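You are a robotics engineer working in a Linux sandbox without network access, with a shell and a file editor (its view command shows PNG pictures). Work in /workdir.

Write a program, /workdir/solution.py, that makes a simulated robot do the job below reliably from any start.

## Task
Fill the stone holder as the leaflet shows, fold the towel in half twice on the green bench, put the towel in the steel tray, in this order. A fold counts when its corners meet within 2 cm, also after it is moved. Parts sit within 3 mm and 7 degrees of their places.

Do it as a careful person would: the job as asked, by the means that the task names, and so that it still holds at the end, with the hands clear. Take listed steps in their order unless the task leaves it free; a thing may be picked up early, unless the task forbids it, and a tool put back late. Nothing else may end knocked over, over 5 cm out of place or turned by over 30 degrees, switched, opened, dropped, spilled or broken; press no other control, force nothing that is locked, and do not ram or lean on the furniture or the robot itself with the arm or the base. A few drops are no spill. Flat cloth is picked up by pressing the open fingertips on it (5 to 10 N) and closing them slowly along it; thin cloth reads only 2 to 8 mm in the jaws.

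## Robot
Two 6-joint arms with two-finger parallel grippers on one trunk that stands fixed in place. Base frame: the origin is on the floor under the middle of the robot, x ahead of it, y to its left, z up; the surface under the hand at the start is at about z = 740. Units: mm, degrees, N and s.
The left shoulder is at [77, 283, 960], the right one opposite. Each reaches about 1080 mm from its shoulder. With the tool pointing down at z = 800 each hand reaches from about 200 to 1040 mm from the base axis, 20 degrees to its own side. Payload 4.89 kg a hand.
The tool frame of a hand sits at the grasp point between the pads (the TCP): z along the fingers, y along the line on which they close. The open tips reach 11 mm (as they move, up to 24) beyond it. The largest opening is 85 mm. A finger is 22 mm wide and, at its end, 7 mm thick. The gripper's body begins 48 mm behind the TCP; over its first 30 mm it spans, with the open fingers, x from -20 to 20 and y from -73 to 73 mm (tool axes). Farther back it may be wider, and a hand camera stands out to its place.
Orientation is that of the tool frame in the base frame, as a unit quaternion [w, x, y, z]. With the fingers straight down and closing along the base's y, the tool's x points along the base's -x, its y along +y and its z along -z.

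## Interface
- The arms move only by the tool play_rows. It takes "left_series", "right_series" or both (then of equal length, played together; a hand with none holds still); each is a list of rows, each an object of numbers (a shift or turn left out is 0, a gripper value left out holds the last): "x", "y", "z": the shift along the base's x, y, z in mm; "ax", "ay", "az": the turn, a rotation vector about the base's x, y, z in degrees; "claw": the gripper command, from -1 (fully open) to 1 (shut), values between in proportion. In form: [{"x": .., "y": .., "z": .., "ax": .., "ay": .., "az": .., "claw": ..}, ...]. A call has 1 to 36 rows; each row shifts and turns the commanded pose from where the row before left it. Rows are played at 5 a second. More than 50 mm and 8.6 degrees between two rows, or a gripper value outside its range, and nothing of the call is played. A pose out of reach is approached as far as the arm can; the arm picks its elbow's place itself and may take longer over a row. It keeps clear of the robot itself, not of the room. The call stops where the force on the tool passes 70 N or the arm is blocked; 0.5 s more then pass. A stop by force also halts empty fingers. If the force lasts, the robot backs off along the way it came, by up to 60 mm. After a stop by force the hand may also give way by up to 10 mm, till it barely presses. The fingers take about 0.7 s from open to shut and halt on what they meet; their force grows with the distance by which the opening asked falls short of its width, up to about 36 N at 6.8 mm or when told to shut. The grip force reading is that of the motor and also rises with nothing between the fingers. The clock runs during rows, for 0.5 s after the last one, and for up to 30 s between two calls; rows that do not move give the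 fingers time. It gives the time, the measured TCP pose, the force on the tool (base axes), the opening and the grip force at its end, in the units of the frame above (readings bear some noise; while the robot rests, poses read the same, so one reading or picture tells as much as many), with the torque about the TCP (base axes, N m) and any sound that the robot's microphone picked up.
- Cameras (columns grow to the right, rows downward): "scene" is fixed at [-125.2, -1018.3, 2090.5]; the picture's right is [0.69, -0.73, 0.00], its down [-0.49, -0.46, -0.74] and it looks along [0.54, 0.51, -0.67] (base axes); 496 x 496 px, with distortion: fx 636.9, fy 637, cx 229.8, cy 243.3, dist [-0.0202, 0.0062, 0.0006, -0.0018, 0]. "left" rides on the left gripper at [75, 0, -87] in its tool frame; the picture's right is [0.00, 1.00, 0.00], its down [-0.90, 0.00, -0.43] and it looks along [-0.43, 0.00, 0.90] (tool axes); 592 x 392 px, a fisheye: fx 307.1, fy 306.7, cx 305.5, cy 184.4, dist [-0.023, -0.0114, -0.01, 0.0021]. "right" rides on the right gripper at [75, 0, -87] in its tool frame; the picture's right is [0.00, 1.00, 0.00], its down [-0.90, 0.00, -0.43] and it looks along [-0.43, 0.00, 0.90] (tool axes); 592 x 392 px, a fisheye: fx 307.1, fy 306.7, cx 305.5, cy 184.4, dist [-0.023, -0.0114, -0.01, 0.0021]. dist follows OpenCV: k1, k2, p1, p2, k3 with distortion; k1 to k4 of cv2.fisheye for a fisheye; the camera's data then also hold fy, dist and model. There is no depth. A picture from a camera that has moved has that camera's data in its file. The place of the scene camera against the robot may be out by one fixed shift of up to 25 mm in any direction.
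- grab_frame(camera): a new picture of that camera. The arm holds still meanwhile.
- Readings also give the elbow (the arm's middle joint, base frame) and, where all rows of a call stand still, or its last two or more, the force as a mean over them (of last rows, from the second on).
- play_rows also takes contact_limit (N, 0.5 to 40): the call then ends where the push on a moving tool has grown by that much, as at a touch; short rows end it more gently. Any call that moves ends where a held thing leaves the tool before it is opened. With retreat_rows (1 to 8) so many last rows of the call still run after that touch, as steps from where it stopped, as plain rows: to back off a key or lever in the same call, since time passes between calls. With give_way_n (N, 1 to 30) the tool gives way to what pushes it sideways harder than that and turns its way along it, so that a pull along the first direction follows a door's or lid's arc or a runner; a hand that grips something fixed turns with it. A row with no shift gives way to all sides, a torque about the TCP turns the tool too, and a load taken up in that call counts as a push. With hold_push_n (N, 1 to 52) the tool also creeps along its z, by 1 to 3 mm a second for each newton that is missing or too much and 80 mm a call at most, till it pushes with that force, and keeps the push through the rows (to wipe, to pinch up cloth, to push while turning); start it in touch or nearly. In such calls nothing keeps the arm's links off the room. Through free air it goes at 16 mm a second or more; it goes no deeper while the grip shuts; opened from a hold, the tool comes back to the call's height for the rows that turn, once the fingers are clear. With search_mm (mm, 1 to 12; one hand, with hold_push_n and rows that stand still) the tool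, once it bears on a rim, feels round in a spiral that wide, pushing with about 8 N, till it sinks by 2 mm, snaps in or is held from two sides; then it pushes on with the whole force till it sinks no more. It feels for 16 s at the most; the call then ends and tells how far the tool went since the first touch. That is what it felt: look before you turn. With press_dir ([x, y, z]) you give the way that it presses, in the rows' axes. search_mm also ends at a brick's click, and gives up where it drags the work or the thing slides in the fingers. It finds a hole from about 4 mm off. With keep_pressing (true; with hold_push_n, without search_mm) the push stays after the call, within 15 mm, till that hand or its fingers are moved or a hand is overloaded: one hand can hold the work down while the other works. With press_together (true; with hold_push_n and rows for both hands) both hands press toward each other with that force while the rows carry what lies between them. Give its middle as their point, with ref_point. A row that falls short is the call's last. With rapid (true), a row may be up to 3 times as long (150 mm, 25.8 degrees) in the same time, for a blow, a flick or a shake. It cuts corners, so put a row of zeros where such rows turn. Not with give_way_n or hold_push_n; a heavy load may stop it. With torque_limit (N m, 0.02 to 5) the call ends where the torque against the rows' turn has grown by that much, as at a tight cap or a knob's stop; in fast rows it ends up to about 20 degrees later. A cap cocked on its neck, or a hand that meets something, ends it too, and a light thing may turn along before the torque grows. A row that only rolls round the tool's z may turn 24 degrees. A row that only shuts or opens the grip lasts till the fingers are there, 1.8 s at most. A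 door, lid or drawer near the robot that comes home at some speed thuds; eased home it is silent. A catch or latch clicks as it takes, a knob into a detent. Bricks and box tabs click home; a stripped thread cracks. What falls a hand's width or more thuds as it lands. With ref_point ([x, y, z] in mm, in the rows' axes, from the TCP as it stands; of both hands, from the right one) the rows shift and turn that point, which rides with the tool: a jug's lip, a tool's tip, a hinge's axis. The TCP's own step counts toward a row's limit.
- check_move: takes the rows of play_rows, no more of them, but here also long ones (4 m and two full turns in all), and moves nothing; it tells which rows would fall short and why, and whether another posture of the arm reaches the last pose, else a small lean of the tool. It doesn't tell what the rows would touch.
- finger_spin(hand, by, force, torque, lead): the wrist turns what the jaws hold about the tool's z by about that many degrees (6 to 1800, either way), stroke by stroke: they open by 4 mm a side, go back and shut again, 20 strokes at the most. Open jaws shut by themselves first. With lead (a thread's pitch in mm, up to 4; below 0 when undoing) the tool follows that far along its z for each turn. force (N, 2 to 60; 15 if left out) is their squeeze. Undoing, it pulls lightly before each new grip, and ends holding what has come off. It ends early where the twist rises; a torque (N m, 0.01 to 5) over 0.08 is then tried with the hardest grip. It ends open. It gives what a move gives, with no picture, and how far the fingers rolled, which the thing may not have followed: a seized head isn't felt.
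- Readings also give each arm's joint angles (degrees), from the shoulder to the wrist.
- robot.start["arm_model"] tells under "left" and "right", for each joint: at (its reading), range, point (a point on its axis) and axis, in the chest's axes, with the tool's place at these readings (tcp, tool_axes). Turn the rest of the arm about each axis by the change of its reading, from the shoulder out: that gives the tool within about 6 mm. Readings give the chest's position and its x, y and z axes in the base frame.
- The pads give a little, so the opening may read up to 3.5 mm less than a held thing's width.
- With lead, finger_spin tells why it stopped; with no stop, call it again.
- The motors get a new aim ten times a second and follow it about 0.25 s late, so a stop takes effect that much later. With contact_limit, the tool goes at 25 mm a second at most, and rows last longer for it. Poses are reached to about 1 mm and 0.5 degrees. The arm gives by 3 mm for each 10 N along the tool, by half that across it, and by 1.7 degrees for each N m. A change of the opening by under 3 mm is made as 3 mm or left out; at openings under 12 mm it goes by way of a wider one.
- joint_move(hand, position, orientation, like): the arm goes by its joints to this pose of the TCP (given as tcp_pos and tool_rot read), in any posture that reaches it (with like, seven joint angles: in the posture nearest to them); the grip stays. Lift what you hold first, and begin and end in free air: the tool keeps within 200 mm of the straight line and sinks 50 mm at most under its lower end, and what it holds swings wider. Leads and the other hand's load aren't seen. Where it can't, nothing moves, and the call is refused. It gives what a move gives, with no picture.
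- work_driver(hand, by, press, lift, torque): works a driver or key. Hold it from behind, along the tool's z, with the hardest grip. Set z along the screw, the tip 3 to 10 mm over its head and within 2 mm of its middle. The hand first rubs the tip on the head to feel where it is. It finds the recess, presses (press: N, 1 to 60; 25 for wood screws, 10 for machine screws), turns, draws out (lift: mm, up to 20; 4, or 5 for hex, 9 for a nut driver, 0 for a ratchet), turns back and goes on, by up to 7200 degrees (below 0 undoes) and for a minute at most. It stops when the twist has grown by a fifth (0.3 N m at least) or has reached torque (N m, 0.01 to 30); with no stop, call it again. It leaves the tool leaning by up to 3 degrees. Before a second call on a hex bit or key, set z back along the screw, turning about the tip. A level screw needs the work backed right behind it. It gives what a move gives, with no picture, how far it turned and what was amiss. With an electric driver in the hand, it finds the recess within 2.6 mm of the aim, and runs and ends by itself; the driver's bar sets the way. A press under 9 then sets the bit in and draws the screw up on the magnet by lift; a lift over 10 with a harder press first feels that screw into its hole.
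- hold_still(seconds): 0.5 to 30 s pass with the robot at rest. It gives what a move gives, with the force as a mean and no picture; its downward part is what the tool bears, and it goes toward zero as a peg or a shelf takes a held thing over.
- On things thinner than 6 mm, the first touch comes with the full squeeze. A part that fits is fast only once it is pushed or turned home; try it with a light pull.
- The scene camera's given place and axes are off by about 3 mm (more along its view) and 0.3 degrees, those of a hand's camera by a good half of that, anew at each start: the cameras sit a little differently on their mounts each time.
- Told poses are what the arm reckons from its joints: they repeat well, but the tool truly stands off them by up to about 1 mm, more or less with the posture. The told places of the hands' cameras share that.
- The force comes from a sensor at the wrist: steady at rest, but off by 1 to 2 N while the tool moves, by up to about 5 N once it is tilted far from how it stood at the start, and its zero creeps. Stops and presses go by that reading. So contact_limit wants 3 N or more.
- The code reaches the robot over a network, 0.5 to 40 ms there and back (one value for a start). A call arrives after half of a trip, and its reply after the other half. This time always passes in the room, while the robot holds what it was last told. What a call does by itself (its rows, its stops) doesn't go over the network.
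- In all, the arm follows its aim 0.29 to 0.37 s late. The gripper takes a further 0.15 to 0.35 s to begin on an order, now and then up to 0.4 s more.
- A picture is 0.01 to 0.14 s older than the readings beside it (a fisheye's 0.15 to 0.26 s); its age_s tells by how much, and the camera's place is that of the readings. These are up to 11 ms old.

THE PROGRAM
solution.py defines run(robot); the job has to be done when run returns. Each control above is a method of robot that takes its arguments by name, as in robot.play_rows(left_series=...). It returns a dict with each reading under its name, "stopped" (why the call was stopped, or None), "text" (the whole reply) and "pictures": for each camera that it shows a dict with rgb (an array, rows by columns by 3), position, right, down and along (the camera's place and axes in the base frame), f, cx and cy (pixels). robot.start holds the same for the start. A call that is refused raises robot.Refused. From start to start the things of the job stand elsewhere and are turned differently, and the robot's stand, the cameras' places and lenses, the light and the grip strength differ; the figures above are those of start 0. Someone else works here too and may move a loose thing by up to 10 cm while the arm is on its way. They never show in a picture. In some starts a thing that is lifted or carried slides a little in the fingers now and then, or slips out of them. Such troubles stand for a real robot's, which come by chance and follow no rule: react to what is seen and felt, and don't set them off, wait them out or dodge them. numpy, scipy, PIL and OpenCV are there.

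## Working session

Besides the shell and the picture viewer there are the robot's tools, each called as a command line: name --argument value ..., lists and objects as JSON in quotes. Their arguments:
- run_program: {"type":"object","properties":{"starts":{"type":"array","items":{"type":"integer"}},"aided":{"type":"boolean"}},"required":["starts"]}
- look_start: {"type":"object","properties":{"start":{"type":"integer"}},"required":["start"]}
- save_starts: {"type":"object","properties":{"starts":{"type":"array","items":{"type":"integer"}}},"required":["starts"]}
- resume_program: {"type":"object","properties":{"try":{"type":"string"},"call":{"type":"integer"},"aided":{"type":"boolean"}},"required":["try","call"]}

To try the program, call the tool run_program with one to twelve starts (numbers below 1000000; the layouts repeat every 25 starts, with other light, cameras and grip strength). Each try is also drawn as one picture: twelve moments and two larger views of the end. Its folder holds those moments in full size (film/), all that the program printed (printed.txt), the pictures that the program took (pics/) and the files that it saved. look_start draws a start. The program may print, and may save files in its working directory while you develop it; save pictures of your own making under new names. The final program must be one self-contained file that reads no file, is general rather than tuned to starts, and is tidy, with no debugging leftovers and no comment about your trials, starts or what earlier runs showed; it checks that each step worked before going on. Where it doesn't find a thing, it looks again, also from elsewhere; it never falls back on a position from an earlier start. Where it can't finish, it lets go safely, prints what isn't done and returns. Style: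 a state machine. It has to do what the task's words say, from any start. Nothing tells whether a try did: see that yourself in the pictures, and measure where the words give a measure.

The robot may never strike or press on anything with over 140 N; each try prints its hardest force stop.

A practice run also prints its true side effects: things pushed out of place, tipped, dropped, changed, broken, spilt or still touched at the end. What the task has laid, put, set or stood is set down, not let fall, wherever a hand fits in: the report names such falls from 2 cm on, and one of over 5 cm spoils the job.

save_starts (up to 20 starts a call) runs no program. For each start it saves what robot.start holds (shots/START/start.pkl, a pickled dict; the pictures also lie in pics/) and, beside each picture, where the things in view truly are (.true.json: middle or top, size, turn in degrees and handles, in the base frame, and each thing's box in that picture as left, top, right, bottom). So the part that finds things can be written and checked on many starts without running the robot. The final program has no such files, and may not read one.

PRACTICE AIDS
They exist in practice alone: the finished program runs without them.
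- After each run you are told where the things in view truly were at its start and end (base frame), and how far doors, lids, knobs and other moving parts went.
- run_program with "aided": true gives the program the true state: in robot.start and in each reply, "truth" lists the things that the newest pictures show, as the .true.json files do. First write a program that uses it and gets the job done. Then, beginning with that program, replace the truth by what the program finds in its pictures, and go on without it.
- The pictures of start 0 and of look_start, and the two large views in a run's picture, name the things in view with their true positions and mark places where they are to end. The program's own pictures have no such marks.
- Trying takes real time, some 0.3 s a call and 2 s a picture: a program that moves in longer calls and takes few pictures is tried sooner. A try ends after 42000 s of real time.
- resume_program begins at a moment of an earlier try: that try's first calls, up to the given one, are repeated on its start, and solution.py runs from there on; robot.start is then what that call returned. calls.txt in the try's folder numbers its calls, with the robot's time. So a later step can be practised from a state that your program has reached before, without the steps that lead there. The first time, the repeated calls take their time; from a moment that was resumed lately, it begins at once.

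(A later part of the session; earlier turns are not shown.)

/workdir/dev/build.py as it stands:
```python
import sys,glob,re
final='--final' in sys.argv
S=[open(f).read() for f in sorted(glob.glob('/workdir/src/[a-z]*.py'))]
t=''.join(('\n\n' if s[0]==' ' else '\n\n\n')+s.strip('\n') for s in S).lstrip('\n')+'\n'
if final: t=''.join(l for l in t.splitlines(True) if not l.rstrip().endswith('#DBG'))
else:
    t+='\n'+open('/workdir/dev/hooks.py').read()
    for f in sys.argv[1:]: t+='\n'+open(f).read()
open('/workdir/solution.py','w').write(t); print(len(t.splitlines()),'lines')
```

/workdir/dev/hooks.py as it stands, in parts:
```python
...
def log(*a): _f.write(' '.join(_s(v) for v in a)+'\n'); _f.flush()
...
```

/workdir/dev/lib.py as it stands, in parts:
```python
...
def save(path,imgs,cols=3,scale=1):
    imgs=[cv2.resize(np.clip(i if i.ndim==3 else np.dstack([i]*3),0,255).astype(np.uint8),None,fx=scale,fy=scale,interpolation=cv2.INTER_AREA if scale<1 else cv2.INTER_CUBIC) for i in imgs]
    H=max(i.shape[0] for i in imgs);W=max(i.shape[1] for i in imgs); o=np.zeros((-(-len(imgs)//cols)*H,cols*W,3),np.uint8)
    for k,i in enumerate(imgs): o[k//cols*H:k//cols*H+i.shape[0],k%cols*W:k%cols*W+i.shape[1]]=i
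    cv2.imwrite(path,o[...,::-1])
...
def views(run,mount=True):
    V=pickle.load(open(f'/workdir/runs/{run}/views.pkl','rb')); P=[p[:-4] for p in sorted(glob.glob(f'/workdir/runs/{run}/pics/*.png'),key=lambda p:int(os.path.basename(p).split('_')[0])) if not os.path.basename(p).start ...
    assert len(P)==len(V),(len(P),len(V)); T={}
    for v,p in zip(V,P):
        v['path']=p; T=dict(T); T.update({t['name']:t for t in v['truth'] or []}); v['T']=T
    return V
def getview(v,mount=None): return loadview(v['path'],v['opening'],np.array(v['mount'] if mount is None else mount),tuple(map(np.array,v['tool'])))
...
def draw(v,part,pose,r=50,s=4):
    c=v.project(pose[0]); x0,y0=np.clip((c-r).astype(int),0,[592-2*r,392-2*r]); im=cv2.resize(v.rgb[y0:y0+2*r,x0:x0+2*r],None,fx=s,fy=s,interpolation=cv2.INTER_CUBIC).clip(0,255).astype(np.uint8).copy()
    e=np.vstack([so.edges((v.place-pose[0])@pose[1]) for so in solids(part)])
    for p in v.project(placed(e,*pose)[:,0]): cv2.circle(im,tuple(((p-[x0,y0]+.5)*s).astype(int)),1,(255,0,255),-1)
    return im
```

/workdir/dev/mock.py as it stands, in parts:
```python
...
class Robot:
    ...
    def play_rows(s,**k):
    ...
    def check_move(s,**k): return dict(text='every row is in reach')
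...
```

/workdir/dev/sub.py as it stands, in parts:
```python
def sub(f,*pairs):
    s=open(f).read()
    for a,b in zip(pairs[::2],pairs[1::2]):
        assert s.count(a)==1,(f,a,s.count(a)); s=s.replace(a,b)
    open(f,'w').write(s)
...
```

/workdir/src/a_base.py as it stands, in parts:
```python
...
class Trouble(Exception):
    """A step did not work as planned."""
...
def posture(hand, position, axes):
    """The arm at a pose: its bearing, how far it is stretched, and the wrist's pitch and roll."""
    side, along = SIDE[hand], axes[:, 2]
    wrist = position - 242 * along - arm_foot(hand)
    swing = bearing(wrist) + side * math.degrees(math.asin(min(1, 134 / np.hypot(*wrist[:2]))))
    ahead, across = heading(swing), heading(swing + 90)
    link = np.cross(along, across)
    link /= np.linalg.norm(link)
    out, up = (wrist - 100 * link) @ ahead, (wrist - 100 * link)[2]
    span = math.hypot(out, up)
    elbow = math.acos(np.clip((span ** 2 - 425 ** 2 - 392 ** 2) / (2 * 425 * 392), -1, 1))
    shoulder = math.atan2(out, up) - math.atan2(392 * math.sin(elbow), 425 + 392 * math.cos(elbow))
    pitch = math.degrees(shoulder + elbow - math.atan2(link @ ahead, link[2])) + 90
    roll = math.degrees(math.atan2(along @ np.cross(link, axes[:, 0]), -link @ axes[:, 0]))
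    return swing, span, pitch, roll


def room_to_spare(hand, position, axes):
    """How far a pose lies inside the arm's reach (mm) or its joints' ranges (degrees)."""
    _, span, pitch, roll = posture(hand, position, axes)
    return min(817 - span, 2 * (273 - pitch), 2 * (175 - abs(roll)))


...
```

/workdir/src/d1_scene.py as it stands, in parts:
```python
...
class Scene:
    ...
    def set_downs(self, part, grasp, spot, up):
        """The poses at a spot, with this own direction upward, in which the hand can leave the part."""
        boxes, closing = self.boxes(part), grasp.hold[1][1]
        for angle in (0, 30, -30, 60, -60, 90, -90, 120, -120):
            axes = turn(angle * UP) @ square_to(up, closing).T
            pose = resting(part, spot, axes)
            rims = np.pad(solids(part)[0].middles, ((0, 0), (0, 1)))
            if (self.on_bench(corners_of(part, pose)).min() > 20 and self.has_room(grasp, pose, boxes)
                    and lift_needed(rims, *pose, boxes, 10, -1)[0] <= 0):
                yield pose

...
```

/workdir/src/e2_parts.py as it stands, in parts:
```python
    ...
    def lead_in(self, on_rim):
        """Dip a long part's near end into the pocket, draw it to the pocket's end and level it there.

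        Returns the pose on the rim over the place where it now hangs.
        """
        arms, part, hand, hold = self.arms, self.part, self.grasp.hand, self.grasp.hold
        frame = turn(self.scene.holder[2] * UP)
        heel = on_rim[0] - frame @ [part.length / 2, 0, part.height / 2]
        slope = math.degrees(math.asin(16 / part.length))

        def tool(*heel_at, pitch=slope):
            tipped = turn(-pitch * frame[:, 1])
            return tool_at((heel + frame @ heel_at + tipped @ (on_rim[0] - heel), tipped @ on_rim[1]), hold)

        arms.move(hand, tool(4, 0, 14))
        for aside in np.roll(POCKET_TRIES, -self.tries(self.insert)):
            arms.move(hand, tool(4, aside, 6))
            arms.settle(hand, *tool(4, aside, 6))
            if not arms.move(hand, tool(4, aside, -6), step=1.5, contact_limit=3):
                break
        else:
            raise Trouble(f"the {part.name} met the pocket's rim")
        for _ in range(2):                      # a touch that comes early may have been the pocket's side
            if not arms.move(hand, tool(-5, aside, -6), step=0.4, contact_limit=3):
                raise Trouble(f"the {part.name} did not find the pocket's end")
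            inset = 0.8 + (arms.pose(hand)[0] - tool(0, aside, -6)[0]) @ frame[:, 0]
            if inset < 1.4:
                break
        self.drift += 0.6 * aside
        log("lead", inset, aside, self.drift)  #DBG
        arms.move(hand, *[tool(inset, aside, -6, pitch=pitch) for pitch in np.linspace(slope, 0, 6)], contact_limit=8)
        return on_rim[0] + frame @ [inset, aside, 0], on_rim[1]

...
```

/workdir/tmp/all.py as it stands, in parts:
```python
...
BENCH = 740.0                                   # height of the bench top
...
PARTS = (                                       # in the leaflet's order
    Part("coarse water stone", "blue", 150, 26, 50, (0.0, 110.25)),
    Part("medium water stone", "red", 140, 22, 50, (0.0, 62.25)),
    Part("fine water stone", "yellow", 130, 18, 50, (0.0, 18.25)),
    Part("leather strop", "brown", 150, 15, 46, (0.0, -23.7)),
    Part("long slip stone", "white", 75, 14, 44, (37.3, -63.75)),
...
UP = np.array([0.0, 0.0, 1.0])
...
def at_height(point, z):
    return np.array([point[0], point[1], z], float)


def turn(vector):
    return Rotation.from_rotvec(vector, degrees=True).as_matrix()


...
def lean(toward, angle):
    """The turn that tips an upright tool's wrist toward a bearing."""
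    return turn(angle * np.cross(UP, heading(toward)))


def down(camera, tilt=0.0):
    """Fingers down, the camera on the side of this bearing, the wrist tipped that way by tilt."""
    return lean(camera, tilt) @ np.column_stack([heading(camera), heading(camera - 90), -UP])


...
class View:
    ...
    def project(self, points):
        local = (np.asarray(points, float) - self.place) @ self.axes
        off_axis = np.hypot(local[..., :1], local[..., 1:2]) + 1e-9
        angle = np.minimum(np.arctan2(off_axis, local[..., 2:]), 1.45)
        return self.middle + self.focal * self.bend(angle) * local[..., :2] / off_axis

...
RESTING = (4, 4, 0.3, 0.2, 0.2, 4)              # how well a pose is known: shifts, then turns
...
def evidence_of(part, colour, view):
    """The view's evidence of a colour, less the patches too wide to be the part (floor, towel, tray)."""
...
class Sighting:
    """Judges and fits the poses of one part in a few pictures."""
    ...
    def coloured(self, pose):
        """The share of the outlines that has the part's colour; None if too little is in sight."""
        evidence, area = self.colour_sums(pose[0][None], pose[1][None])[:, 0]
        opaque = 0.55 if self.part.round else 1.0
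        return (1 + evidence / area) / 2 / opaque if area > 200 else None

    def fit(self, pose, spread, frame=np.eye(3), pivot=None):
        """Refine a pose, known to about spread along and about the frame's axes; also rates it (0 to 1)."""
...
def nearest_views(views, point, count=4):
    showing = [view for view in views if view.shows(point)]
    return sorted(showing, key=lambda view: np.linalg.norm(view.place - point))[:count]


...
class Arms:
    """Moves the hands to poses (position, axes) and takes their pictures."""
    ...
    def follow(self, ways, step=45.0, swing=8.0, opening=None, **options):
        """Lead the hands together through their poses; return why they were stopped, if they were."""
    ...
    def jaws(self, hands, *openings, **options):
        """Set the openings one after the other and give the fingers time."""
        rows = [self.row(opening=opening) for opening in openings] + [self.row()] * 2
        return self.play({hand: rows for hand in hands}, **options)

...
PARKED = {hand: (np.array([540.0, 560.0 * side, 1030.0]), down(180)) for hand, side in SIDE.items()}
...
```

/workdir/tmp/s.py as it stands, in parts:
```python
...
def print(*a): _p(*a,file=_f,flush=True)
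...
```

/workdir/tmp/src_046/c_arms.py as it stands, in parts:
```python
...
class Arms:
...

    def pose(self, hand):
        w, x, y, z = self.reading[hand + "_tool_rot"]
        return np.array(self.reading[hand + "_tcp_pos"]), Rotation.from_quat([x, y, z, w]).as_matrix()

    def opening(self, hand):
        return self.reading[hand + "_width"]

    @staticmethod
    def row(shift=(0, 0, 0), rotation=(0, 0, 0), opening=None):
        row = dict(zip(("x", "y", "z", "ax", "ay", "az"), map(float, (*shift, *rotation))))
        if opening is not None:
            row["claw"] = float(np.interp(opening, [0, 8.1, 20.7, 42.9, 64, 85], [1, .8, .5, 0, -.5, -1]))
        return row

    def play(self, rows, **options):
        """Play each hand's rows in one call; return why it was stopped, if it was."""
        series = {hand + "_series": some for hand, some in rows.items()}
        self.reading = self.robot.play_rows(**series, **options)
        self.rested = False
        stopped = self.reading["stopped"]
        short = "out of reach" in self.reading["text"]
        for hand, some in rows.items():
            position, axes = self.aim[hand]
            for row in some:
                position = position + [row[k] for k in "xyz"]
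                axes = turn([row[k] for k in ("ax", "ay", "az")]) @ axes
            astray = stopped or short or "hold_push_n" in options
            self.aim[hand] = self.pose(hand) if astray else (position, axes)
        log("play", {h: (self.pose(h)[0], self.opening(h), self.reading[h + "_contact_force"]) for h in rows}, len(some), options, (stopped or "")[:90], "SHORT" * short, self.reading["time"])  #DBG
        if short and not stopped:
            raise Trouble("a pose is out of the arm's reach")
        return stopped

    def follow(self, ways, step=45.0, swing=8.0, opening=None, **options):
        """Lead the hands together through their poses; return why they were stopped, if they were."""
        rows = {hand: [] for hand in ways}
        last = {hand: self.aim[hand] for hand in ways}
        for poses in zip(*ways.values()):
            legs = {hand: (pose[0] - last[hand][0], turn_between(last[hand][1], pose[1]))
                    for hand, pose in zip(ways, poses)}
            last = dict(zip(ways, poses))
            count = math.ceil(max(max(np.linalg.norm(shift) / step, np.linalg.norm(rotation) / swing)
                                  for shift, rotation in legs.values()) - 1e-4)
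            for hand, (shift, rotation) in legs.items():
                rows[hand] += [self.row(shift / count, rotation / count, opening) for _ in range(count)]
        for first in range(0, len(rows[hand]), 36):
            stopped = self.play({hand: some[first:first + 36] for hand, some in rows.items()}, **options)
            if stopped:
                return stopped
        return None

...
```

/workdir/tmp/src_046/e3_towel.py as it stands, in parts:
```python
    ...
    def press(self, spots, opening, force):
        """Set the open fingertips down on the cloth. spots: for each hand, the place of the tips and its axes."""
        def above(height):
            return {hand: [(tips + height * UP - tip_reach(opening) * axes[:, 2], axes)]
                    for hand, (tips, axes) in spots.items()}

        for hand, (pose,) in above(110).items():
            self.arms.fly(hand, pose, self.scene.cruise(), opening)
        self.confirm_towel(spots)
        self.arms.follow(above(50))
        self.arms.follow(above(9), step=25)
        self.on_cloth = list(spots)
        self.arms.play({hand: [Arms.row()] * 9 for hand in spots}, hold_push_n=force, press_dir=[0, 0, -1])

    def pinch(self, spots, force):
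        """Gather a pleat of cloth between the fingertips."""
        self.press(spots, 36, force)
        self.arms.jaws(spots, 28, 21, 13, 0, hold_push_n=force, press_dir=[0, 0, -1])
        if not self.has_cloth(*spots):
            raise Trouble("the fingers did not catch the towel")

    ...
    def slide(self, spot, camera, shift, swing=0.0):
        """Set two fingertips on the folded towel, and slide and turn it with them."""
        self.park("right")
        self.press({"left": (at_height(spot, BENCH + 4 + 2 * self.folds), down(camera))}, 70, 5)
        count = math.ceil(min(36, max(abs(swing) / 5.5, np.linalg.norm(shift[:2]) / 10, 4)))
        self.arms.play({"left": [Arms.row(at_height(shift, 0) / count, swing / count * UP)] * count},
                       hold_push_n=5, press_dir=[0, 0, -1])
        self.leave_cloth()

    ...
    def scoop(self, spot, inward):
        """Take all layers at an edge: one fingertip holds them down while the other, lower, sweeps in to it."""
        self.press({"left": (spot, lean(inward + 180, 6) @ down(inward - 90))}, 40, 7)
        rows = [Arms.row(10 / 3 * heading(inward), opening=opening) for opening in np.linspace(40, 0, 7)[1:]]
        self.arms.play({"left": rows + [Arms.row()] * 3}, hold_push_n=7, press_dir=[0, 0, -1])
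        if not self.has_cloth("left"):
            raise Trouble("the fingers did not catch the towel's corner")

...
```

```bash
cd /workdir && awk '/STATE seek_part black|STATE approach black|STATE plan_grasp black/{f=1} f' runs/048_start439/log.txt | grep -vE "^play|^view" | cut -c1-200 | head -24; grep -E "^noted black" runs/048_start439/log.txt | cut -c1-200; cat dev/mock.py | head -80
```

```text
STATE seek_part black
VIEW 47 right seek_part black
VIEW 48 right seek_part black
VIEW 49 right seek_part black
VIEW 50 right seek_part black
VIEW 51 left seek_part black
VIEW 52 left seek_part black
VIEW 53 left seek_part black
VIEW 54 left seek_part black
VIEW 55 left seek_part black
VIEW 56 left seek_part black
seat black 0 3.42 [-0.49 -0.42 -3.35]
search black [736.99 578.5] [0.35]
search black [824.99 574.5] [0.13]
search black [794.99 396.5] [0.15]
search black [994.99 554.5] [0.03]
search black [736.99 578.5] [0.15 0.19]
search black [824.99 574.5] [0.12 0.14]
search black [794.99 396.5] [0.21 0.21]
search black [994.99 554.5] [0.07 0.07]
search black [736.99 578.5] [0.33 0.31 0.25 0.25 0.21 0.2]
search black [824.99 574.5] [0.24 0.16 0.21 0.18 0.18 0.2]
noted black None
SETBACK the rubbing stone is not in sight
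noted black None
noted black None
noted black [[733.1 573.26 767.5] [-0 0 1] -130.38]
"""kinematic dry run of solution.py (catches python errors): python3 dev/mock.py"""
import sys,pickle,runpy,numpy as np,time,os
from scipy.spatial.transform import Rotation as Rot
sys.path.insert(0,'/workdir'); from dev.truth import layout
time.sleep=lambda s:None
class Robot:
    class Refused(Exception): pass
    def __init__(s,k=int(sys.argv[1]) if len(sys.argv)>1 else 6):
        s.start=pickle.load(open(f'/workdir/shots/{k}/start.pkl','rb')); s.T=[dict(v,name=n) for n,v in layout(k).items()]; s.start['truth']=s.T; s.r=dict(s.start,stopped=None,text='')
    def play_rows(s,**k):
        r=dict(s.r)
        for h in('left','right'):
            rows=k.get(h+'_series')
            if rows is None: continue
            assert 1<=len(rows)<=36
            p=np.array(r[h+'_tcp_pos']); q=r[h+'_tool_rot']; R=Rot.from_quat([*q[1:],q[0]])
            for w in rows:
                d=np.array([w.get(a,0) for a in 'xyz']); v=np.array([w.get(a,0) for a in('ax','ay','az')])
                assert np.linalg.norm(d)<=50 and np.linalg.norm(v)<=8.6 and abs(w.get('claw',0))<=1,w
                p=p+d; R=Rot.from_rotvec(v,degrees=True)*R
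            q=R.as_quat(); r[h+'_tcp_pos']=list(p); r[h+'_tool_rot']=[q[3],*q[:3]]; n=len(rows)
        r['time']=r['time']+n*.2+.5; r['left_moment']=r['right_moment']=[0,0,0]; s.r=r; return r
    def grab_frame(s,camera): return dict(pictures={camera:s.start['pictures'][camera]},truth=s.T)
    def hold_still(s,seconds): return s.r
    def check_move(s,**k): return dict(text='every row is in reach')
os.chdir('/workdir/tmp'); R=Robot(); runpy.run_path('/workdir/solution.py')['run'](R); sys.stdout.write(f"mock ok t={R.r['time']:.0f}\n")
```

```bash
cd /workdir && grep -c "SHORT" runs/04[5678]_start*/log.txt | grep -v ":0"; grep -c "not in sight" runs/04[5678]_start*/log.txt | grep -v ":0"; cat runs/050*/log.txt | cut -c1-420 | head -30; cat src/b3_parts.py | sed -n 150,237p
```

```text
runs/046_start406/log.txt:7
runs/048_start421/log.txt:4
runs/047_start406/log.txt:8
runs/048_start439/log.txt:1
FLY right hand would fall short: row 1, 2, 3 (row 1: the arm would meet the robot's body; short by 34.0 mm and 0.0 degrees; another posture of the arm reaches the last pose)
KEYS [stopped text right hand would fall short pictures]
phi -60 pitch 56 sign 1 -- 64 64 76 -- -- -- 64 64 76 -- --
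phi -60 pitch 56 sign -1 -- -- -- -- -- -- -- -- -- -- -- --
phi -30 pitch 93 sign 1 -- 60 60 72 -- -- -- 60 60 72 -- --
phi -30 pitch 93 sign -1 -- -- -- -- -- -- -- -- -- -- -- --
phi 0 pitch 131 sign 1 -- 60 60 68 -- -- -- 60 60 68 -- --
phi 0 pitch 131 sign -1 -- -- -- -- -- -- -- -- -- -- -- --
phi 20 pitch 156 sign 1 -- 60 60 68 -- -- -- 60 60 68 -- --
phi 20 pitch 156 sign -1 -- -- -- -- -- -- -- -- -- -- -- --
phi 40 pitch 179 sign 1 -- 60 60 72 -- -- -- 60 60 72 -- --
phi 40 pitch 179 sign -1 -- -- -- -- -- -- -- -- -- -- -- --
phi 60 pitch 200 sign 1 -- 64 64 72 -- -- -- 64 64 72 -- --
phi 60 pitch 200 sign -1 -- -- -- -- -- -- -- -- -- -- -- --
phi 80 pitch 218 sign 1 72 64 64 72 -- -- 72 64 64 72 -- --
phi 80 pitch 218 sign -1 -- -- -- -- -- -- -- -- -- -- -- --
phi 100 pitch 235 sign 1 64 64 64 76 -- 72 64 64 64 76 -- 72
phi 100 pitch 235 sign -1 -- -- -- -- -- -- -- -- -- -- -- --

    def fit(self, pose, spread, frame=np.eye(3), pivot=None):
        """Refine a pose, known to about spread along and about the frame's axes; also rates it (0 to 1)."""
        pivot = pose[0] if pivot is None else pivot
        fits = []
        for start in (pose, self.by_colour(pose, spread, frame, pivot)):
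            found, borne_out = self.by_edges(start, spread, frame, pivot)
            fits.append((found, borne_out * np.clip(((self.coloured(found) or 0) - 0.25) / 0.45, 0, 1)))
        return max(fits, key=lambda fit: fit[1])

    def rough_pose(self, xy, rest, floor):
        """The best of many places and turns about a spot, for one way of resting."""
        count, reach = 900, 8 + self.part.size.max() / 7
        axes = turn(self.random.uniform(0, 360, (count, 1)) * UP) @ rest
        middles = resting(self.part, xy, rest, floor)[0] + self.random.normal(0, reach, (count, 3)) * [1, 1, 0]
        best = self.colour_sums(middles, axes)[0].argmax()
        return self.by_colour((middles[best], axes[best]), (6, 6, 0.1, 0.1, 0.1, 8), np.eye(3), middles[best])


def colour_spots(part, views, plan, count=4):
    """Where the part's colour gathers on the bench, best first."""
    total, seen = 0.0, 0
    for view in views:
        evidence = np.maximum(evidence_of(part, part.colour, view), -0.3)
        for z in (BENCH + 8, BENCH + 20, BENCH + 36):
            values, in_sight = drape(view, evidence, plan.xy, z)
            total, seen = total + values * in_sight, seen + in_sight
    layer = ((total - 0.3 * np.maximum(6 - seen, 0)) / np.maximum(seen, 6)).astype(np.float32)
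    size = math.sqrt(part.length * part.width) / 4 / plan.CELL
    peaks = cv2.GaussianBlur(layer, (0, 0), size) - 0.8 * cv2.GaussianBlur(layer, (0, 0), 3 * size)
    for _ in range(count):
        xy = plan.xy[np.unravel_index(peaks.argmax(), peaks.shape)]
        peaks[np.linalg.norm(plan.xy - xy, axis=2) < 30 + part.length / 3] = -np.inf
        yield xy


def nearest_views(views, point, count=4):
    showing = [view for view in views if view.shows(point)]
    return sorted(showing, key=lambda view: np.linalg.norm(view.place - point))[:count]


def search_part(part, views, plan, others):
    """The part's pose, upright if it is, else lying or leaning anyhow; None if it is not seen."""
    spots = [(xy, nearest_views(views, at_height(xy, BENCH + 25))) for xy in colour_spots(part, views, plan)]
    spots = [(xy, Sighting(part, some, others)) for xy, some in spots if len(some) > 1]
    rests = [np.eye(3), turn([90, 0, 0])] + [turn([0, 90, 0])] * (not part.round)
    best = None, LIKELY
    for spread, ways, floors, count, trust in ((RESTING, rests[:1], [BENCH], 4, 1.0),
                                               (RESTING, rests[1:], [BENCH], 4, 0.9),
                                               (ANYHOW, rests, [BENCH, HOLDER_TOP], 2, 0.8)):
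        for xy, sighting in spots[:count]:
            fits = [sighting.fit(sighting.rough_pose(xy, rest, floor), spread) for rest in ways for floor in floors]
            pose, rating = max(fits, key=lambda fit: fit[1])
            if trust * rating > best[1]:
                best = settled(part, pose), trust * rating
            log("search", part.colour, xy, [fit[1] for fit in fits])  #DBG
            if best[1] > SURE:
                return best[0]
    return best[0]


def seat_fit(part, seat, views, others):
    """How far what stands out of the pocket is from where it belongs; infinite if it is not the part."""
    if not views:
        return np.inf
    stub = replace(part, height=part.height - POCKET_DEPTH)
    due = resting(stub, *seat, HOLDER_TOP)
    spread = (0.3, 0.3, 0.3, 0.2, 0.1, 0.1) if len(views) == 1 else (0.7, 0.7, 3, 0.5, 2, 0.3)
    pose, rating = Sighting(stub, views, others).fit(due, spread)
    off = np.linalg.norm(corners_of(stub, pose) - corners_of(stub, due), axis=1).mean()
    log("seat", part.colour, rating, off, pose[0] - due[0])  #DBG
    return off if rating > 0.5 else np.inf


def stepped(pose, steps, frame, pivot):
    """A pose after a shift along and a turn about the frame's axes; steps may hold many."""
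    rotation = turn(steps[..., 3:] @ frame.T)
    return pivot + rotation @ (pose[0] - pivot) + steps[..., :3] @ frame.T, rotation @ pose[1]


def hidden(camera, points, boxes):
    """Which points lie behind one of the boxes (middle, axes, half sizes) or in it."""
    behind = np.zeros(len(points), bool)
    for middle, axes, half in boxes:
        start, rays = (camera - middle) @ axes, (points - camera) @ axes + 1e-9
        ends = np.sort([(-half - start) / rays, (half - start) / rays], axis=0)
        behind |= ends[0].max(1) < np.minimum(ends[1].min(1), 0.99)
    return behind
```

```bash
cd /workdir && cp -r src tmp/src_048 && grep -n "posture(" src/*.py tmp/t13.py tmp/t32.py | cut -c1-120; python3 - <<'E'
exec(open('dev/sub.py').read())
sub('src/a_base.py','''    """The arm at a pose: its bearing, how far it is stretched, and the wrist's pitch and roll."""''',
'''    """The arm at a pose: how far it is stretched, and how the wrist is pitched, bent sideways and rolled."""''')
sub('src/a_base.py','''    return swing, span, pitch, roll
''','''    return span, pitch, math.degrees(math.asin(side * along @ across)), roll
''')
sub('src/a_base.py','''    """How far a pose lies inside the arm's reach (mm) or its joints' ranges (degrees)."""
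    _, span, pitch, roll = posture(hand, position, axes)
    return min(817 - span, 2 * (273 - pitch), 2 * (175 - abs(roll)))''',
'''    """How far a pose lies inside the arm's reach (mm) and the ranges that its wrist can take (degrees)."""
    span, pitch, bend, roll = posture(hand, position, axes)
    return min(817 - span, 2 * (273 - pitch), 2 * (57 - bend), 2 * (175 - abs(roll)))''')
sub('src/d1_scene.py','''for angle in (0, 30, -30, 60, -60, 90, -90, 120, -120):''','''for angle in sorted(range(-120, 121, 15), key=abs):''')
sub('src/c_arms.py','''            stopped = self.play({hand: some[first:first + 36] for hand, some in rows.items()}, **options)
''','''            batch = {hand: some[first:first + 36] for hand, some in rows.items()}
            if "would fall short" in self.robot.check_move(**self.series(batch))["text"]:
                log("CHECK", self.robot.check_move(**self.series(batch))["text"][:300])  #DBG
                raise Trouble("the way is out of the arm's reach")
            stopped = self.play(batch, **options)
''')
sub('src/c_arms.py','''    def play(self, rows, **options):
        """Play each hand's rows in one call; return why it was stopped, if it was."""
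        series = {hand + "_series": some for hand, some in rows.items()}
        self.reading = self.robot.play_rows(**series, **options)
''','''    @staticmethod
    def series(rows):
        return {hand + "_series": some for hand, some in rows.items()}

    def play(self, rows, **options):
        """Play each hand's rows in one call; return why it was stopped, if it was."""
        self.reading = self.robot.play_rows(**self.series(rows), **options)
''')
sub('src/c_arms.py','''    @staticmethod
    def row(''','''    def push(self, hands):
        """The upward force that each of these hands reads."""
        return np.array([self.reading[hand + "_contact_force"][2] for hand in hands])

    @staticmethod
    def row(''')
sub('src/e2_parts.py','''            inset = 0.8 + (arms.pose(hand)[0] - tool(0, aside, -6)[0]) @ frame[:, 0]
''','''            inset = 1.45 - 6 * dip + (arms.pose(hand)[0] - tool(0, aside, -6)[0]) @ frame[:, 0]
''')
sub('src/e2_parts.py','''        slope = math.degrees(math.asin(16 / part.length))
''','''        dip = 16 / part.length
        slope = math.degrees(math.asin(dip))
''')
E
cat dev/sub.py; grep -n "hold_push_n" src/*.py | cut -c1-150
```

```text
src/a_base.py:131:def posture(hand, position, axes):
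src/a_base.py:150:    _, span, pitch, roll = posture(hand, position, axes)
src/a_base.py:157:    rolls, way = [posture(hand, *pose)[3] for pose in (start, end)], []
src/a_base.py:160:        roll = posture(hand, start[0] + share * (end[0] - start[0]), axes)[3]
def sub(f,*pairs):
    s=open(f).read()
    for a,b in zip(pairs[::2],pairs[1::2]):
        assert s.count(a)==1,(f,a,s.count(a)); s=s.replace(a,b)
    open(f,'w').write(s)
def cut(f,a,b,new):
    s=open(f).read(); i=s.index(a); j=s.index(b,i) if b else len(s); open(f,'w').write(s[:i]+new+s[j:])
src/c_arms.py:46:            astray = stopped or short or "hold_push_n" in options
src/e2_parts.py:182:            arms.play({hand: [arms.row()] * 4}, hold_push_n=10, search_mm=3, press_dir=[0, 0, -1])
src/e3_towel.py:58:        self.arms.play({hand: [Arms.row()] * 9 for hand in spots}, hold_push_n=force, press_dir=[0, 0, -1])
src/e3_towel.py:63:        self.arms.jaws(spots, 28, 21, 13, 0, hold_push_n=force, press_dir=[0, 0, -1])
src/e3_towel.py:130:                       hold_push_n=5, press_dir=[0, 0, -1])
src/e3_towel.py:210:        self.arms.play({"left": rows + [Arms.row()] * 3}, hold_push_n=7, press_dir=[0, 0, -1])
```

```bash
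cd /workdir && python3 - <<'E'
exec(open('dev/sub.py').read())
f='src/e3_towel.py'
sub(f,'''        """Set the open fingertips down on the cloth. spots: for each hand, the place of the tips and its axes."""
''','''        """Set the open fingertips down on the cloth, and return the options that keep up this push.

        spots: for each hand, the place of the tips and its axes.
        """
''','''        self.arms.follow(above(50))
        self.arms.follow(above(9), step=25)
        self.on_cloth = list(spots)
        self.arms.play({hand: [Arms.row()] * 9 for hand in spots}, hold_push_n=force, press_dir=[0, 0, -1])
''','''        self.arms.follow(above(50))
        force += np.clip(self.arms.push(spots).mean(), -3, 3)       # what the sensors read in free air
        pushing = {"hold_push_n": float(force), "press_dir": [0, 0, -1]}
        self.arms.follow(above(9), step=25)
        self.on_cloth = list(spots)
        for _ in range(4):
            self.arms.play({hand: [Arms.row()] * 9 for hand in spots}, **pushing)
            if self.arms.push(spots).min() > force - 1.5:
                return pushing
        raise Trouble("the fingertips do not bear on the towel")
''','''        self.press(spots, 36, force)
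        self.arms.jaws(spots, 28, 21, 13, 0, hold_push_n=force, press_dir=[0, 0, -1])
''','''        pushing = self.press(spots, 36, force)
        self.arms.jaws(spots, 28, 21, 13, 0, **pushing)
''','''        self.press({"left": (at_height(spot, BENCH + 4 + 2 * self.folds), down(camera))}, 70, 5)
''','''        pushing = self.press({"left": (at_height(spot, BENCH + 4 + 2 * self.folds), down(camera))}, 70, 5)
''','''swing / count * UP)] * count},
                       hold_push_n=5, press_dir=[0, 0, -1])
''','''swing / count * UP)] * count}, **pushing)
''','''        self.press({"left": (spot, lean(inward + 180, 6) @ down(inward - 90))}, 40, 7)
''','''        pushing = self.press({"left": (spot, lean(inward + 180, 6) @ down(inward - 90))}, 40, 7)
''','''[Arms.row()] * 3}, hold_push_n=7, press_dir=[0, 0, -1])''','''[Arms.row()] * 3}, **pushing)''')
E
export OMP_NUM_THREADS=1; python3 dev/build.py; cat tmp/t32.py | head -70; (time python3 tmp/t13.py 0 | tail -4 | cut -c1-200) 2>&1
```

```text
1993 lines
exec(open('/workdir/tmp/t13.py').read().split("if __name__")[0])
src=open('/workdir/dev/exp_head.py').read(); exec(src[src.index('def joints'):].split('\ndef ')[0].split('\nclass ')[0])
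class Rec(Arms):
    def __init__(s): s.aim=dict(PARKED); s.trail=[]
    def play(s,rows,**o):
        for h,some in rows.items():
            p,a=s.aim[h]
            for r in some: p=p+[r[k] for k in 'xyz']; a=turn([r[k] for k in('ax','ay','az')])@a; s.trail.append((p,a))
            s.aim[h]=p,a
def check(sc,h,trail,opening,but=None):
    m=min(room_to_spare(h,*t) for t in trail); J=np.array([joints(h,*t) for t in trail])
    lift=lift_needed(hand_balls(opening),[t[0] for t in trail],[t[1] for t in trail],sc.boxes(but),0,0).max()
    bad=''
    if m<3: bad+=f' reach{m:.0f}'
    if J[:,4].min()<15 or J[:,4].max()>165: bad+=f' w2[{J[:,4].min():.0f},{J[:,4].max():.0f}]'
    if J[:,2].max()>160 or J[:,1].max()>108: bad+=' elbow'
    if lift>0: bad+=f' hit{lift:.0f}'
    if len(J)>1 and np.abs(np.diff(J,axis=0)).max()>30: bad+=' jump'
    return bad
def chain(sc,p):
    A=Rec(); out=''; h='left' if sc.poses[p][0][1]>sc.holder[1]+340 else 'right'
    A.aim[h]=within_reach(h,at_height(sc.poses[p][0],965)+[30,0,0],down(180))
    for n in range(5):
        g,tg=sc.pocket_grasp(p,sc.poses[p]),None
        if g is None: g,tg=sc.detour(p)
        if g is None:
            J=Job.__new__(Job); J.scene,J.part,J.seated=sc,p,list(PARTS[:PARTS.index(p)]); J.make_room(); sc.low_way(J.part,J.grasp,tool_at(sc.poses[J.part],J.grasp.hold),tool_at(J.target,J.grasp.hold)); sc.poses[J.part]=J.target; out+=' ROOM:'+J.part.colour; continue
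        h=g.hand; start=tool_at(sc.poses[p],g.hold)
        o=OTHER[h]; A.trail=[]
        if np.linalg.norm(A.aim[o][0]-PARKED[o][0])>5: A.fly(o,PARKED[o],sc.cruise()); b=check(sc,o,A.trail,60); out+=b and ' PARK'+b
        A.trail=[]; A.fly(h,(start[0]+100*g.way_out(sc.poses[p]),start[1]),sc.cruise()); b=check(sc,h,A.trail,g.opening); out+=b and ' FLY'+b
        goal=tg or sc.seat(p,g,20); way=sc.low_way(p,g,start,tool_at(goal,g.hold))
        b=check(sc,h,way,g.width,p); out+=b and ' CARRY'+b
        hi=max(corners_of(p,part_at(w,g.hold))[:,2].min() for w in way)-740
        out+=f" {h[0]}^{hi:.0f}"
        if tg is None: return out
        sc.poses[p]=tg; t=tool_at(tg,g.hold); A.aim[h]=t[0]+100*g.way_out(tg),t[1]
    return out+' STUCK'
def one(seed):
    rng=np.random.default_rng(seed); k=seed%25; sc=scene(k); i=rng.integers(9); p=PARTS[i]
    if any(q not in sc.poses for q in PARTS): return None
    for q in PARTS[:i]: sc.poses[q]=sc.seat(q)
    a=sc.poses[p][0]; b=sc.seat(p)[0]
    for _ in range(200):
        xy=a+rng.uniform(0,1)*(b-a)+rng.normal(0,25,3)
        rest=turn([90,0,0]) if p.length>60 or p.round else turn([[90,0,0],[0,90,0]][rng.integers(2)])
        yaw=rng.uniform(0,360) if p.length<60 else bearing(sc.poses[p][1][:,0])*rng.uniform(0,1)*0+rng.normal(0,25)
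        pose=resting(p,xy,turn(yaw*UP)@rest)
        rims=np.pad(np.vstack([s.middles for s in solids(p)]),((0,0),(0,1)))
        if sc.on_bench(corners_of(p,pose)).min()>0 and lift_needed(rims,*pose,sc.boxes(p),1,-5)[0]<=0: break
    else: return None
    sc.poses[p]=pose; t0=time.time()
    try: r=chain(sc,p)
    except Trouble as e: r=' TROUBLE '+str(e)
    return seed,p.colour,r,round(time.time()-t0)
if __name__=='__main__':
    from multiprocessing import Pool
    with open('/workdir/tmp/t32.txt','w') as f:
        for r in Pool(2).imap_unordered(one,range(int(sys.argv[1]),int(sys.argv[2]))):
            if r: print(*r,file=f,flush=True)
18 r13^42 |r12^42 |r13^42 |r15^42 |r14^42 |r20^42 |r46^42 |r31^29 r30^42 |l39^29 r34^42  2
20 r13^42 |r19^42 |r26^42 r11^42 |r15^43 |r25^42 |r15^42 |r27^29 r20^42 |r52^42 |l39^29 r34^42  2
22 r11^42 |r13^42 |r13^42 |r18^42 |r15^42 |r13^42 |r47^42 |r32^29 r29^42 |l43^29 r33^42  2
24 r13^42 |r13^42 |r24^42 |r13^43 |r18^42 |r19^42 |r48^42 |r51^42 |l33^29 r33^42  2

real	0m25.301s
user	0m23.975s
sys	0m0.295s
```

```bash
cd /workdir && export OMP_NUM_THREADS=1; cp tmp/t32.txt tmp/t32_old.txt; python3 tmp/t13.py 1 | grep -ciE "none|trouble|stuck"; timeout 540 python3 tmp/t32.py 0 160; wc -l tmp/t32.txt tmp/t32_old.txt; grep -E "FLY|CARRY|PARK|STUCK|TROUBLE" tmp/t32.txt | head -20; echo old; grep -E "FLY|CARRY|PARK|STUCK|TROUBLE" tmp/t32_old.txt | head
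```

```text
0
   0 tmp/t32.txt
 298 tmp/t32_old.txt
 298 total
oldmultiprocessing.pool.RemoteTraceback: 
"""
Traceback (most recent call last):
  File "/workdir/tmp/t32.py", line 53, in one
    try: r=chain(sc,p)
           ~~~~~^^^^^^
  File "/workdir/tmp/t32.py", line 31, in chain
    A.trail=[]; A.fly(h,(start[0]+100*g.way_out(sc.poses[p]),start[1]),sc.cruise()); b=check(sc,h,A.trail,g.opening); out+=b and ' FLY'+b
                ~~~~~^^^^^^^^^^^^^^^^^^^^^^^^^^^^^^^^^^^^^^^^^^^^^^^^^^^^^^^^^^^^^^
  File "/workdir/tmp/all.py", line 918, in fly
    stopped = self.move(hand, *across, pose, opening=opening)
  File "/workdir/tmp/all.py", line 910, in move
    return self.follow({hand: poses}, **options)
           ~~~~~~~~~~~^^^^^^^^^^^^^^^^^^^^^^^^^^
  File "/workdir/tmp/all.py", line 901, in follow
    if "would fall short" in self.robot.check_move(**self.series(batch))["text"]:
                             ^^^^^^^^^^
AttributeError: 'Rec' object has no attribute 'robot'
"""

The above exception was the direct cause of the following exception:

Traceback (most recent call last):
  File "/workdir/tmp/t32.py", line 59, in <module>
    for r in Pool(2).imap_unordered(one,range(int(sys.argv[1]),int(sys.argv[2]))):
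             ~~~~~~~~~~~~~~~~~~~~~~^^^^^^^^^^^^^^^^^^^^^^^^^^^^^^^^^^^^^^^^^^^^^^
AttributeError: 'Rec' object has no attribute 'robot'
```

```bash
cd /workdir && export OMP_NUM_THREADS=1; python3 - <<'E'
exec(open('dev/sub.py').read())
sub('tmp/t32.py',"s.aim=dict(PARKED); s.trail=[]\n","s.aim=dict(PARKED); s.trail=[]; s.robot=s\n    def check_move(s,**k): return dict(text='')\n")
E
timeout 560 python3 tmp/t32.py 0 300; wc -l tmp/t32.txt; grep -E "FLY|CARRY|PARK|STUCK|TROUBLE" tmp/t32.txt | head -20; sort -k1,1n tmp/t32.txt | awk '{print $NF}' | sort -n | tail -5 | tr '\n' ' '
```

```text
298 tmp/t32.txt
1 1 1 1 2 
```

```bash
cd /workdir && cat dev/lib.py | head -50; grep -nE "^(search|noted) black|^STATE (find|seek)|^VIEW" runs/048_start439/log.txt | awk '/VIEW/{v=v" "$2; next} {if(v) print "views",v; v=""; print}' | cut -c1-150 | grep -v "views.*views" | head -60; sed -n 1,150p src/b3_parts.py
```

```text
import sys,json,glob,os,pickle,numpy as np,cv2
sys.path.insert(0,'/workdir'); from dev.truth import layout
def log(*a,**k): pass
def note_view(*a): pass
TAG=['']; true_error=lambda *a:0
open('/workdir/tmp/all.py','w').write('\n'.join(open(f).read() for f in sorted(glob.glob('/workdir/src/[a-z]*.py')))); exec(compile(open('/workdir/tmp/all.py').read(),'/workdir/tmp/all.py','exec'))
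CAMAX=np.array([[0,1,0],[-.9025,0,-.4307],[-.4307,0,.9025]]).T
def loadview(path,opening=85,mount=np.zeros(6),tool=None):
    d=json.load(open(path+'.json')); d['rgb']=cv2.imread(path+'.png')[...,::-1]
    if tool is None:
        u,_,vt=np.linalg.svd(np.column_stack([d[k] for k in('right','down','along')])@CAMAX.T); R=u@vt; tool=(np.array(d['position'])-R@[75,0,-87],R)
    return View(d,tool,opening,mount)
def save(path,imgs,cols=3,scale=1):
    imgs=[cv2.resize(np.clip(i if i.ndim==3 else np.dstack([i]*3),0,255).astype(np.uint8),None,fx=scale,fy=scale,interpolation=cv2.INTER_AREA if scale<1 else cv2.INTER_CUBIC) for i in imgs]
    H=max(i.shape[0] for i in imgs);W=max(i.shape[1] for i in imgs); o=np.zeros((-(-len(imgs)//cols)*H,cols*W,3),np.uint8)
    for k,i in enumerate(imgs): o[k//cols*H:k//cols*H+i.shape[0],k%cols*W:k%cols*W+i.shape[1]]=i
    cv2.imwrite(path,o[...,::-1])
def outline(img,mask,c=(255,0,255)):
    img=img.copy(); m=mask.astype(np.uint8); img[cv2.dilate(m,np.ones((2,2)))!=m]=c; return img
def views(run,mount=True):
    V=pickle.load(open(f'/workdir/runs/{run}/views.pkl','rb')); P=[p[:-4] for p in sorted(glob.glob(f'/workdir/runs/{run}/pics/*.png'),key=lambda p:int(os.path.basename(p).split('_')[0])) if not os.path.basename(p).startswith('000')]
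    assert len(P)==len(V),(len(P),len(V)); T={}
    for v,p in zip(V,P):
        v['path']=p; T=dict(T); T.update({t['name']:t for t in v['truth'] or []}); v['T']=T
    return V
def getview(v,mount=None): return loadview(v['path'],v['opening'],np.array(v['mount'] if mount is None else mount),tuple(map(np.array,v['tool'])))
np.set_printoptions(precision=2,suppress=True,linewidth=200)
import time
def tpose(t): return np.array(t['centre'],float),turn(UP*(t['yaw']+90))
def err(part,pose,t):
    c,A=tpose(t); d=(pose[0]-c)@A; a=wrap(bearing(pose[1][:,0])-t['yaw']-90,180)*(not part.round); return np.r_[d,a,np.degrees(np.arccos(min(1,abs(pose[1][2,2]))))]
def draw(v,part,pose,r=50,s=4):
    c=v.project(pose[0]); x0,y0=np.clip((c-r).astype(int),0,[592-2*r,392-2*r]); im=cv2.resize(v.rgb[y0:y0+2*r,x0:x0+2*r],None,fx=s,fy=s,interpolation=cv2.INTER_CUBIC).clip(0,255).astype(np.uint8).copy()
    e=np.vstack([so.edges((v.place-pose[0])@pose[1]) for so in solids(part)])
    for p in v.project(placed(e,*pose)[:,0]): cv2.circle(im,tuple(((p-[x0,y0]+.5)*s).astype(int)),1,(255,0,255),-1)
    return im
1:STATE find_holder None
views  0 1 2 3 4 5 6 7 8 9 10 11
31:STATE find_things None
views  12 13 14 15 16 17
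66:search black [736.99 576.5] [0.38]
67:search black [824.99 574.5] [0.12]
68:search black [794.99 396.5] [0.15]
69:search black [994.99 556.5] [0.03]
70:search black [736.99 576.5] [0.16 0.13]
71:search black [824.99 574.5] [0.13 0.13]
72:search black [794.99 396.5] [0.22 0.17]
73:search black [994.99 556.5] [0.08 0.05]
74:search black [736.99 576.5] [0.47 0.36 0.15 0.3 0.17 0.18]
75:search black [824.99 574.5] [0.23 0.17 0.2 0.19 0.19 0.23]
76:noted black None
views  18 19 20 21 22 23 24 25 26 27 28 29 30 31 32 33 34 35 36 37 38 39 40 41 42 43 44 45 46
341:STATE seek_part black
views  47 48 49 50 51 52 53 54 55 56
364:search black [736.99 578.5] [0.35]
365:search black [824.99 574.5] [0.13]
366:search black [794.99 396.5] [0.15]
367:search black [994.99 554.5] [0.03]
368:search black [736.99 578.5] [0.15 0.19]
369:search black [824.99 574.5] [0.12 0.14]
370:search black [794.99 396.5] [0.21 0.21]
371:search black [994.99 554.5] [0.07 0.07]
372:search black [736.99 578.5] [0.33 0.31 0.25 0.25 0.21 0.2]
373:search black [824.99 574.5] [0.24 0.16 0.21 0.18 0.18 0.2]
374:noted black None
377:STATE seek_part black
views  57 58 59 60 61 62 63 64 65 66
401:search black [736.99 576.5] [0.78]
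402:noted black [[733.1 573.26 767.5] [-0 0 1] -130.38]
# ---------------------------------------------------------------- the parts

RESTING = (4, 4, 0.3, 0.2, 0.2, 4)              # how well a pose is known: shifts, then turns
LENGTHWISE = (25, 4, 0.3, 0.2, 0.2, 4)
ANYHOW = (6, 6, 10, 14, 14, 6)
SLID_DOWN = (0.3, 0.3, 8, 0.2, 0.2, 0.2)
SLID_ANYHOW = (7, 0.3, 8, 0.2, 3, 0.2)
SURE, LIKELY = 0.7, 0.45                        # ratings of a fit


class Solid:
    """A convex body of one colour, its edges cut into pieces. Each piece knows its two faces' normals."""

    def __init__(self, colour, corners, bare_below=np.inf):
        self.colour, self.corners = colour, corners
        hull, pieces = ConvexHull(corners), []
        for face, (triangle, neighbours) in enumerate(zip(hull.simplices, hull.neighbors)):
            for k, other in enumerate(neighbours):
                left, right = hull.equations[[face, other], :3]
                start, end = corners[np.delete(triangle, k)]
                if other > face and left @ right < 0.9999:
                    if np.cross(left, right) @ (end - start) < 0:
                        left, right = right, left
                    count = max(1, round(np.linalg.norm(end - start) / 6))
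                    step = (end - start) / count
                    pieces += [(start + (n + 0.5) * step, step, left, right) for n in range(count)]
        self.middles, self.steps, self.left, self.right = np.moveaxis(np.array(pieces), 1, 0)
        self.bare = self.middles[:, 2] < bare_below

    def facing(self, camera):
        """Whether the faces left and right of each piece are turned to the camera (in own axes)."""
        return [camera @ normals.T > (self.middles * normals).sum(1) for normals in (self.left, self.right)]

    def edges(self, camera):
        """The outline and the creases that the camera sees."""
        left, right = self.facing(camera)
        shown = (left != right) | (left & ((self.left * self.right).sum(1) < 0.2))
        ways = self.steps / np.linalg.norm(self.steps, axis=1, keepdims=True)
        return np.stack([self.middles, ways], 1)[shown & self.bare]

    def sums(self, view, running, middles, axes):
        """For many poses: an image's sum over the outline's inside (from its running sums), and its area."""
        left, right = self.facing(np.einsum("ni,nij->nj", view.place - middles, axes))
        points = middles[:, None] + self.middles @ axes.transpose(0, 2, 1)
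        pixels = view.project(points)
        rise = (view.project(points + 0.1 * self.steps @ axes.transpose(0, 2, 1)) - pixels)[..., 1] * 10
        weights = rise * (right.astype(float) - left)
        pixels = np.clip(pixels, 0, [running.shape[1] - 1, running.shape[0] - 1])
        return (view.sample(running, pixels) * weights[..., None]).sum(1).T


@cache
def solids(part):
    """A part's bodies about its middle, in its own axes: length, width and height."""
    if not part.round:
        half = part.size / 2 - 0.4              # the rounded edges make it look smaller
        return (Solid(part.colour, box_corners(-half, half)),)

    def turned(*profile):
        return np.vstack([circle(diameter, top - depth, 20)[:, 0] for depth, diameter in profile])

    top = part.height / 2
    return (Solid(part.colour, turned((part.height, part.width), (38, part.width), (24.5, 19)), top - 25),
            Solid("black", turned((24.5, 19), (12, 19), (0, 6)), top - 1))


def corners_of(part, pose):
    return pose[0] + np.vstack([solid.corners for solid in solids(part)]) @ pose[1].T


def standing_height(part, axes):
    return np.abs(axes[2]) @ part.size


def resting(part, xy, axes, floor=BENCH):
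    """The pose in which the part, turned so, touches the floor."""
    return at_height(xy, floor + standing_height(part, axes) / 2), axes


def upward(axes):
    """Which of a part's own directions points most nearly up."""
    most = np.abs(axes[2]).argmax()
    return np.eye(3)[most] * np.sign(axes[2, most])


def settled(part, pose):
    """A pose in which the part very nearly rests on the bench is taken for the one in which it does."""
    up = pose[1] @ upward(pose[1])
    level = resting(part, pose[0], turn(np.degrees(np.cross(up, UP))) @ pose[1])
    return level if up[2] > math.cos(math.radians(6)) and abs(level[0][2] - pose[0][2]) < 4 else pose


def evidence_of(part, colour, view):
    """The view's evidence of a colour, less the patches too wide to be the part (floor, towel, tray)."""
    evidence = view.evidence(colour)
    if colour not in ("black", "white"):
        return evidence
    radius = 0.6 * np.hypot(*np.sort(part.size)[:2]) * view.focal[0] / max(view.place[2] - BENCH - 70, 50)
    patches = cv2.morphologyEx(((evidence > 0) | ~view.free).astype(np.uint8), cv2.MORPH_CLOSE, np.ones((7, 7)))
    cores = cv2.distanceTransform(patches, cv2.DIST_L2, 5) > radius
    wide = cv2.distanceTransform((~cores).astype(np.uint8), cv2.DIST_L2, 5) < radius + 3
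    return np.where(wide, np.minimum(evidence, 0), evidence)


class Sighting:
    """Judges and fits the poses of one part in a few pictures."""

    def __init__(self, part, views, others=()):
        self.part, self.views, self.others = part, views, others
        self.running = [{solid.colour: np.dstack([evidence_of(part, solid.colour, view), view.free])
                         .cumsum(1, dtype=np.float32) for solid in solids(part)} for view in views]
        self.random = np.random.default_rng(0)

    def colour_sums(self, middles, axes):
        """For many poses: the evidence within the outlines and the pixels there, over all pictures."""
        return sum(solid.sums(view, running[solid.colour], middles, axes)
                   for view, running in zip(self.views, self.running) for solid in solids(self.part))

    def by_colour(self, pose, spread, frame, pivot):
        """Narrow down the pose whose outlines hold the most of the part's colour."""
        mean, spread = np.zeros(6), np.array(spread, float)
        for _ in range(7):
            steps = mean + spread * self.random.standard_normal((120, 6))
            score = self.colour_sums(*stepped(pose, steps, frame, pivot))[0]
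            best = steps[np.argsort(-score)[:15]]
            mean, spread = best.mean(0), 0.4 * spread + 0.6 * best.std(0)
        return stepped(pose, mean, frame, pivot)

    def by_edges(self, pose, spread, frame, pivot):
        """The pose that fits the edges best, and how far they bear it out."""
        shown = {}
        for view in self.views:
            edges = np.vstack([solid.edges((view.place - pose[0]) @ pose[1]) for solid in solids(self.part)])
            shown[view] = edges[~hidden(view.place, placed(edges, *pose)[:, 0], self.others)]

        def model(view, steps):
            return placed(shown[view], *stepped(pose, steps, frame, pivot))

        views = [view for view in self.views if len(shown[view]) > 4]
        if not views:
            return pose, 0.0
        steps, misses = fit_edges(views, model, np.zeros(6), spread, (5, 3, 2))
        return stepped(pose, steps, frame, pivot), agreement(misses)

    def coloured(self, pose):
        """The share of the outlines that has the part's colour; None if too little is in sight."""
        evidence, area = self.colour_sums(pose[0][None], pose[1][None])[:, 0]
        opaque = 0.55 if self.part.round else 1.0
        return (1 + evidence / area) / 2 / opaque if area > 200 else None
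```

```bash
cd /workdir && export OMP_NUM_THREADS=1; cat > tmp/t42.py <<'E'
exec(open('/workdir/dev/lib.py').read())
V=views('048_start439'); vs=[getview(v) for v in V[12:18]]
p=PARTS[6]; pose=(np.array([733.1,573.26,767.5]),turn(-130.38*UP))
nv=nearest_views(vs,pose[0]); ims=[draw(v,p,pose,40,3) for v in nv]
ev=[]
for v in nv:
    c=v.project(pose[0]); r=40; x0,y0=np.clip((c-r).astype(int),0,[592-2*r,392-2*r]); e=evidence_of(p,'black',v)[y0:y0+2*r,x0:x0+2*r]
    ev.append(cv2.resize((e*127+128).astype(np.uint8),None,fx=3,fy=3,interpolation=0))
S=Sighting(p,nv); f=S.fit(pose,RESTING); print(f[1],f[0][0],S.coloured(f[0]),[Sighting(p,[v]).coloured(f[0]) for v in nv])
save('tmp/o.png',ims+ev,4)
E
python3 tmp/t42.py
```

```text
0.847741665517456 [733.01 573.28 766.92] 0.6835042607759718 [np.float64(1.1684469952661165), np.float64(0.6496436183605087), np.float64(0.5944388959139344), np.float64(0.5688842630505363)]
```

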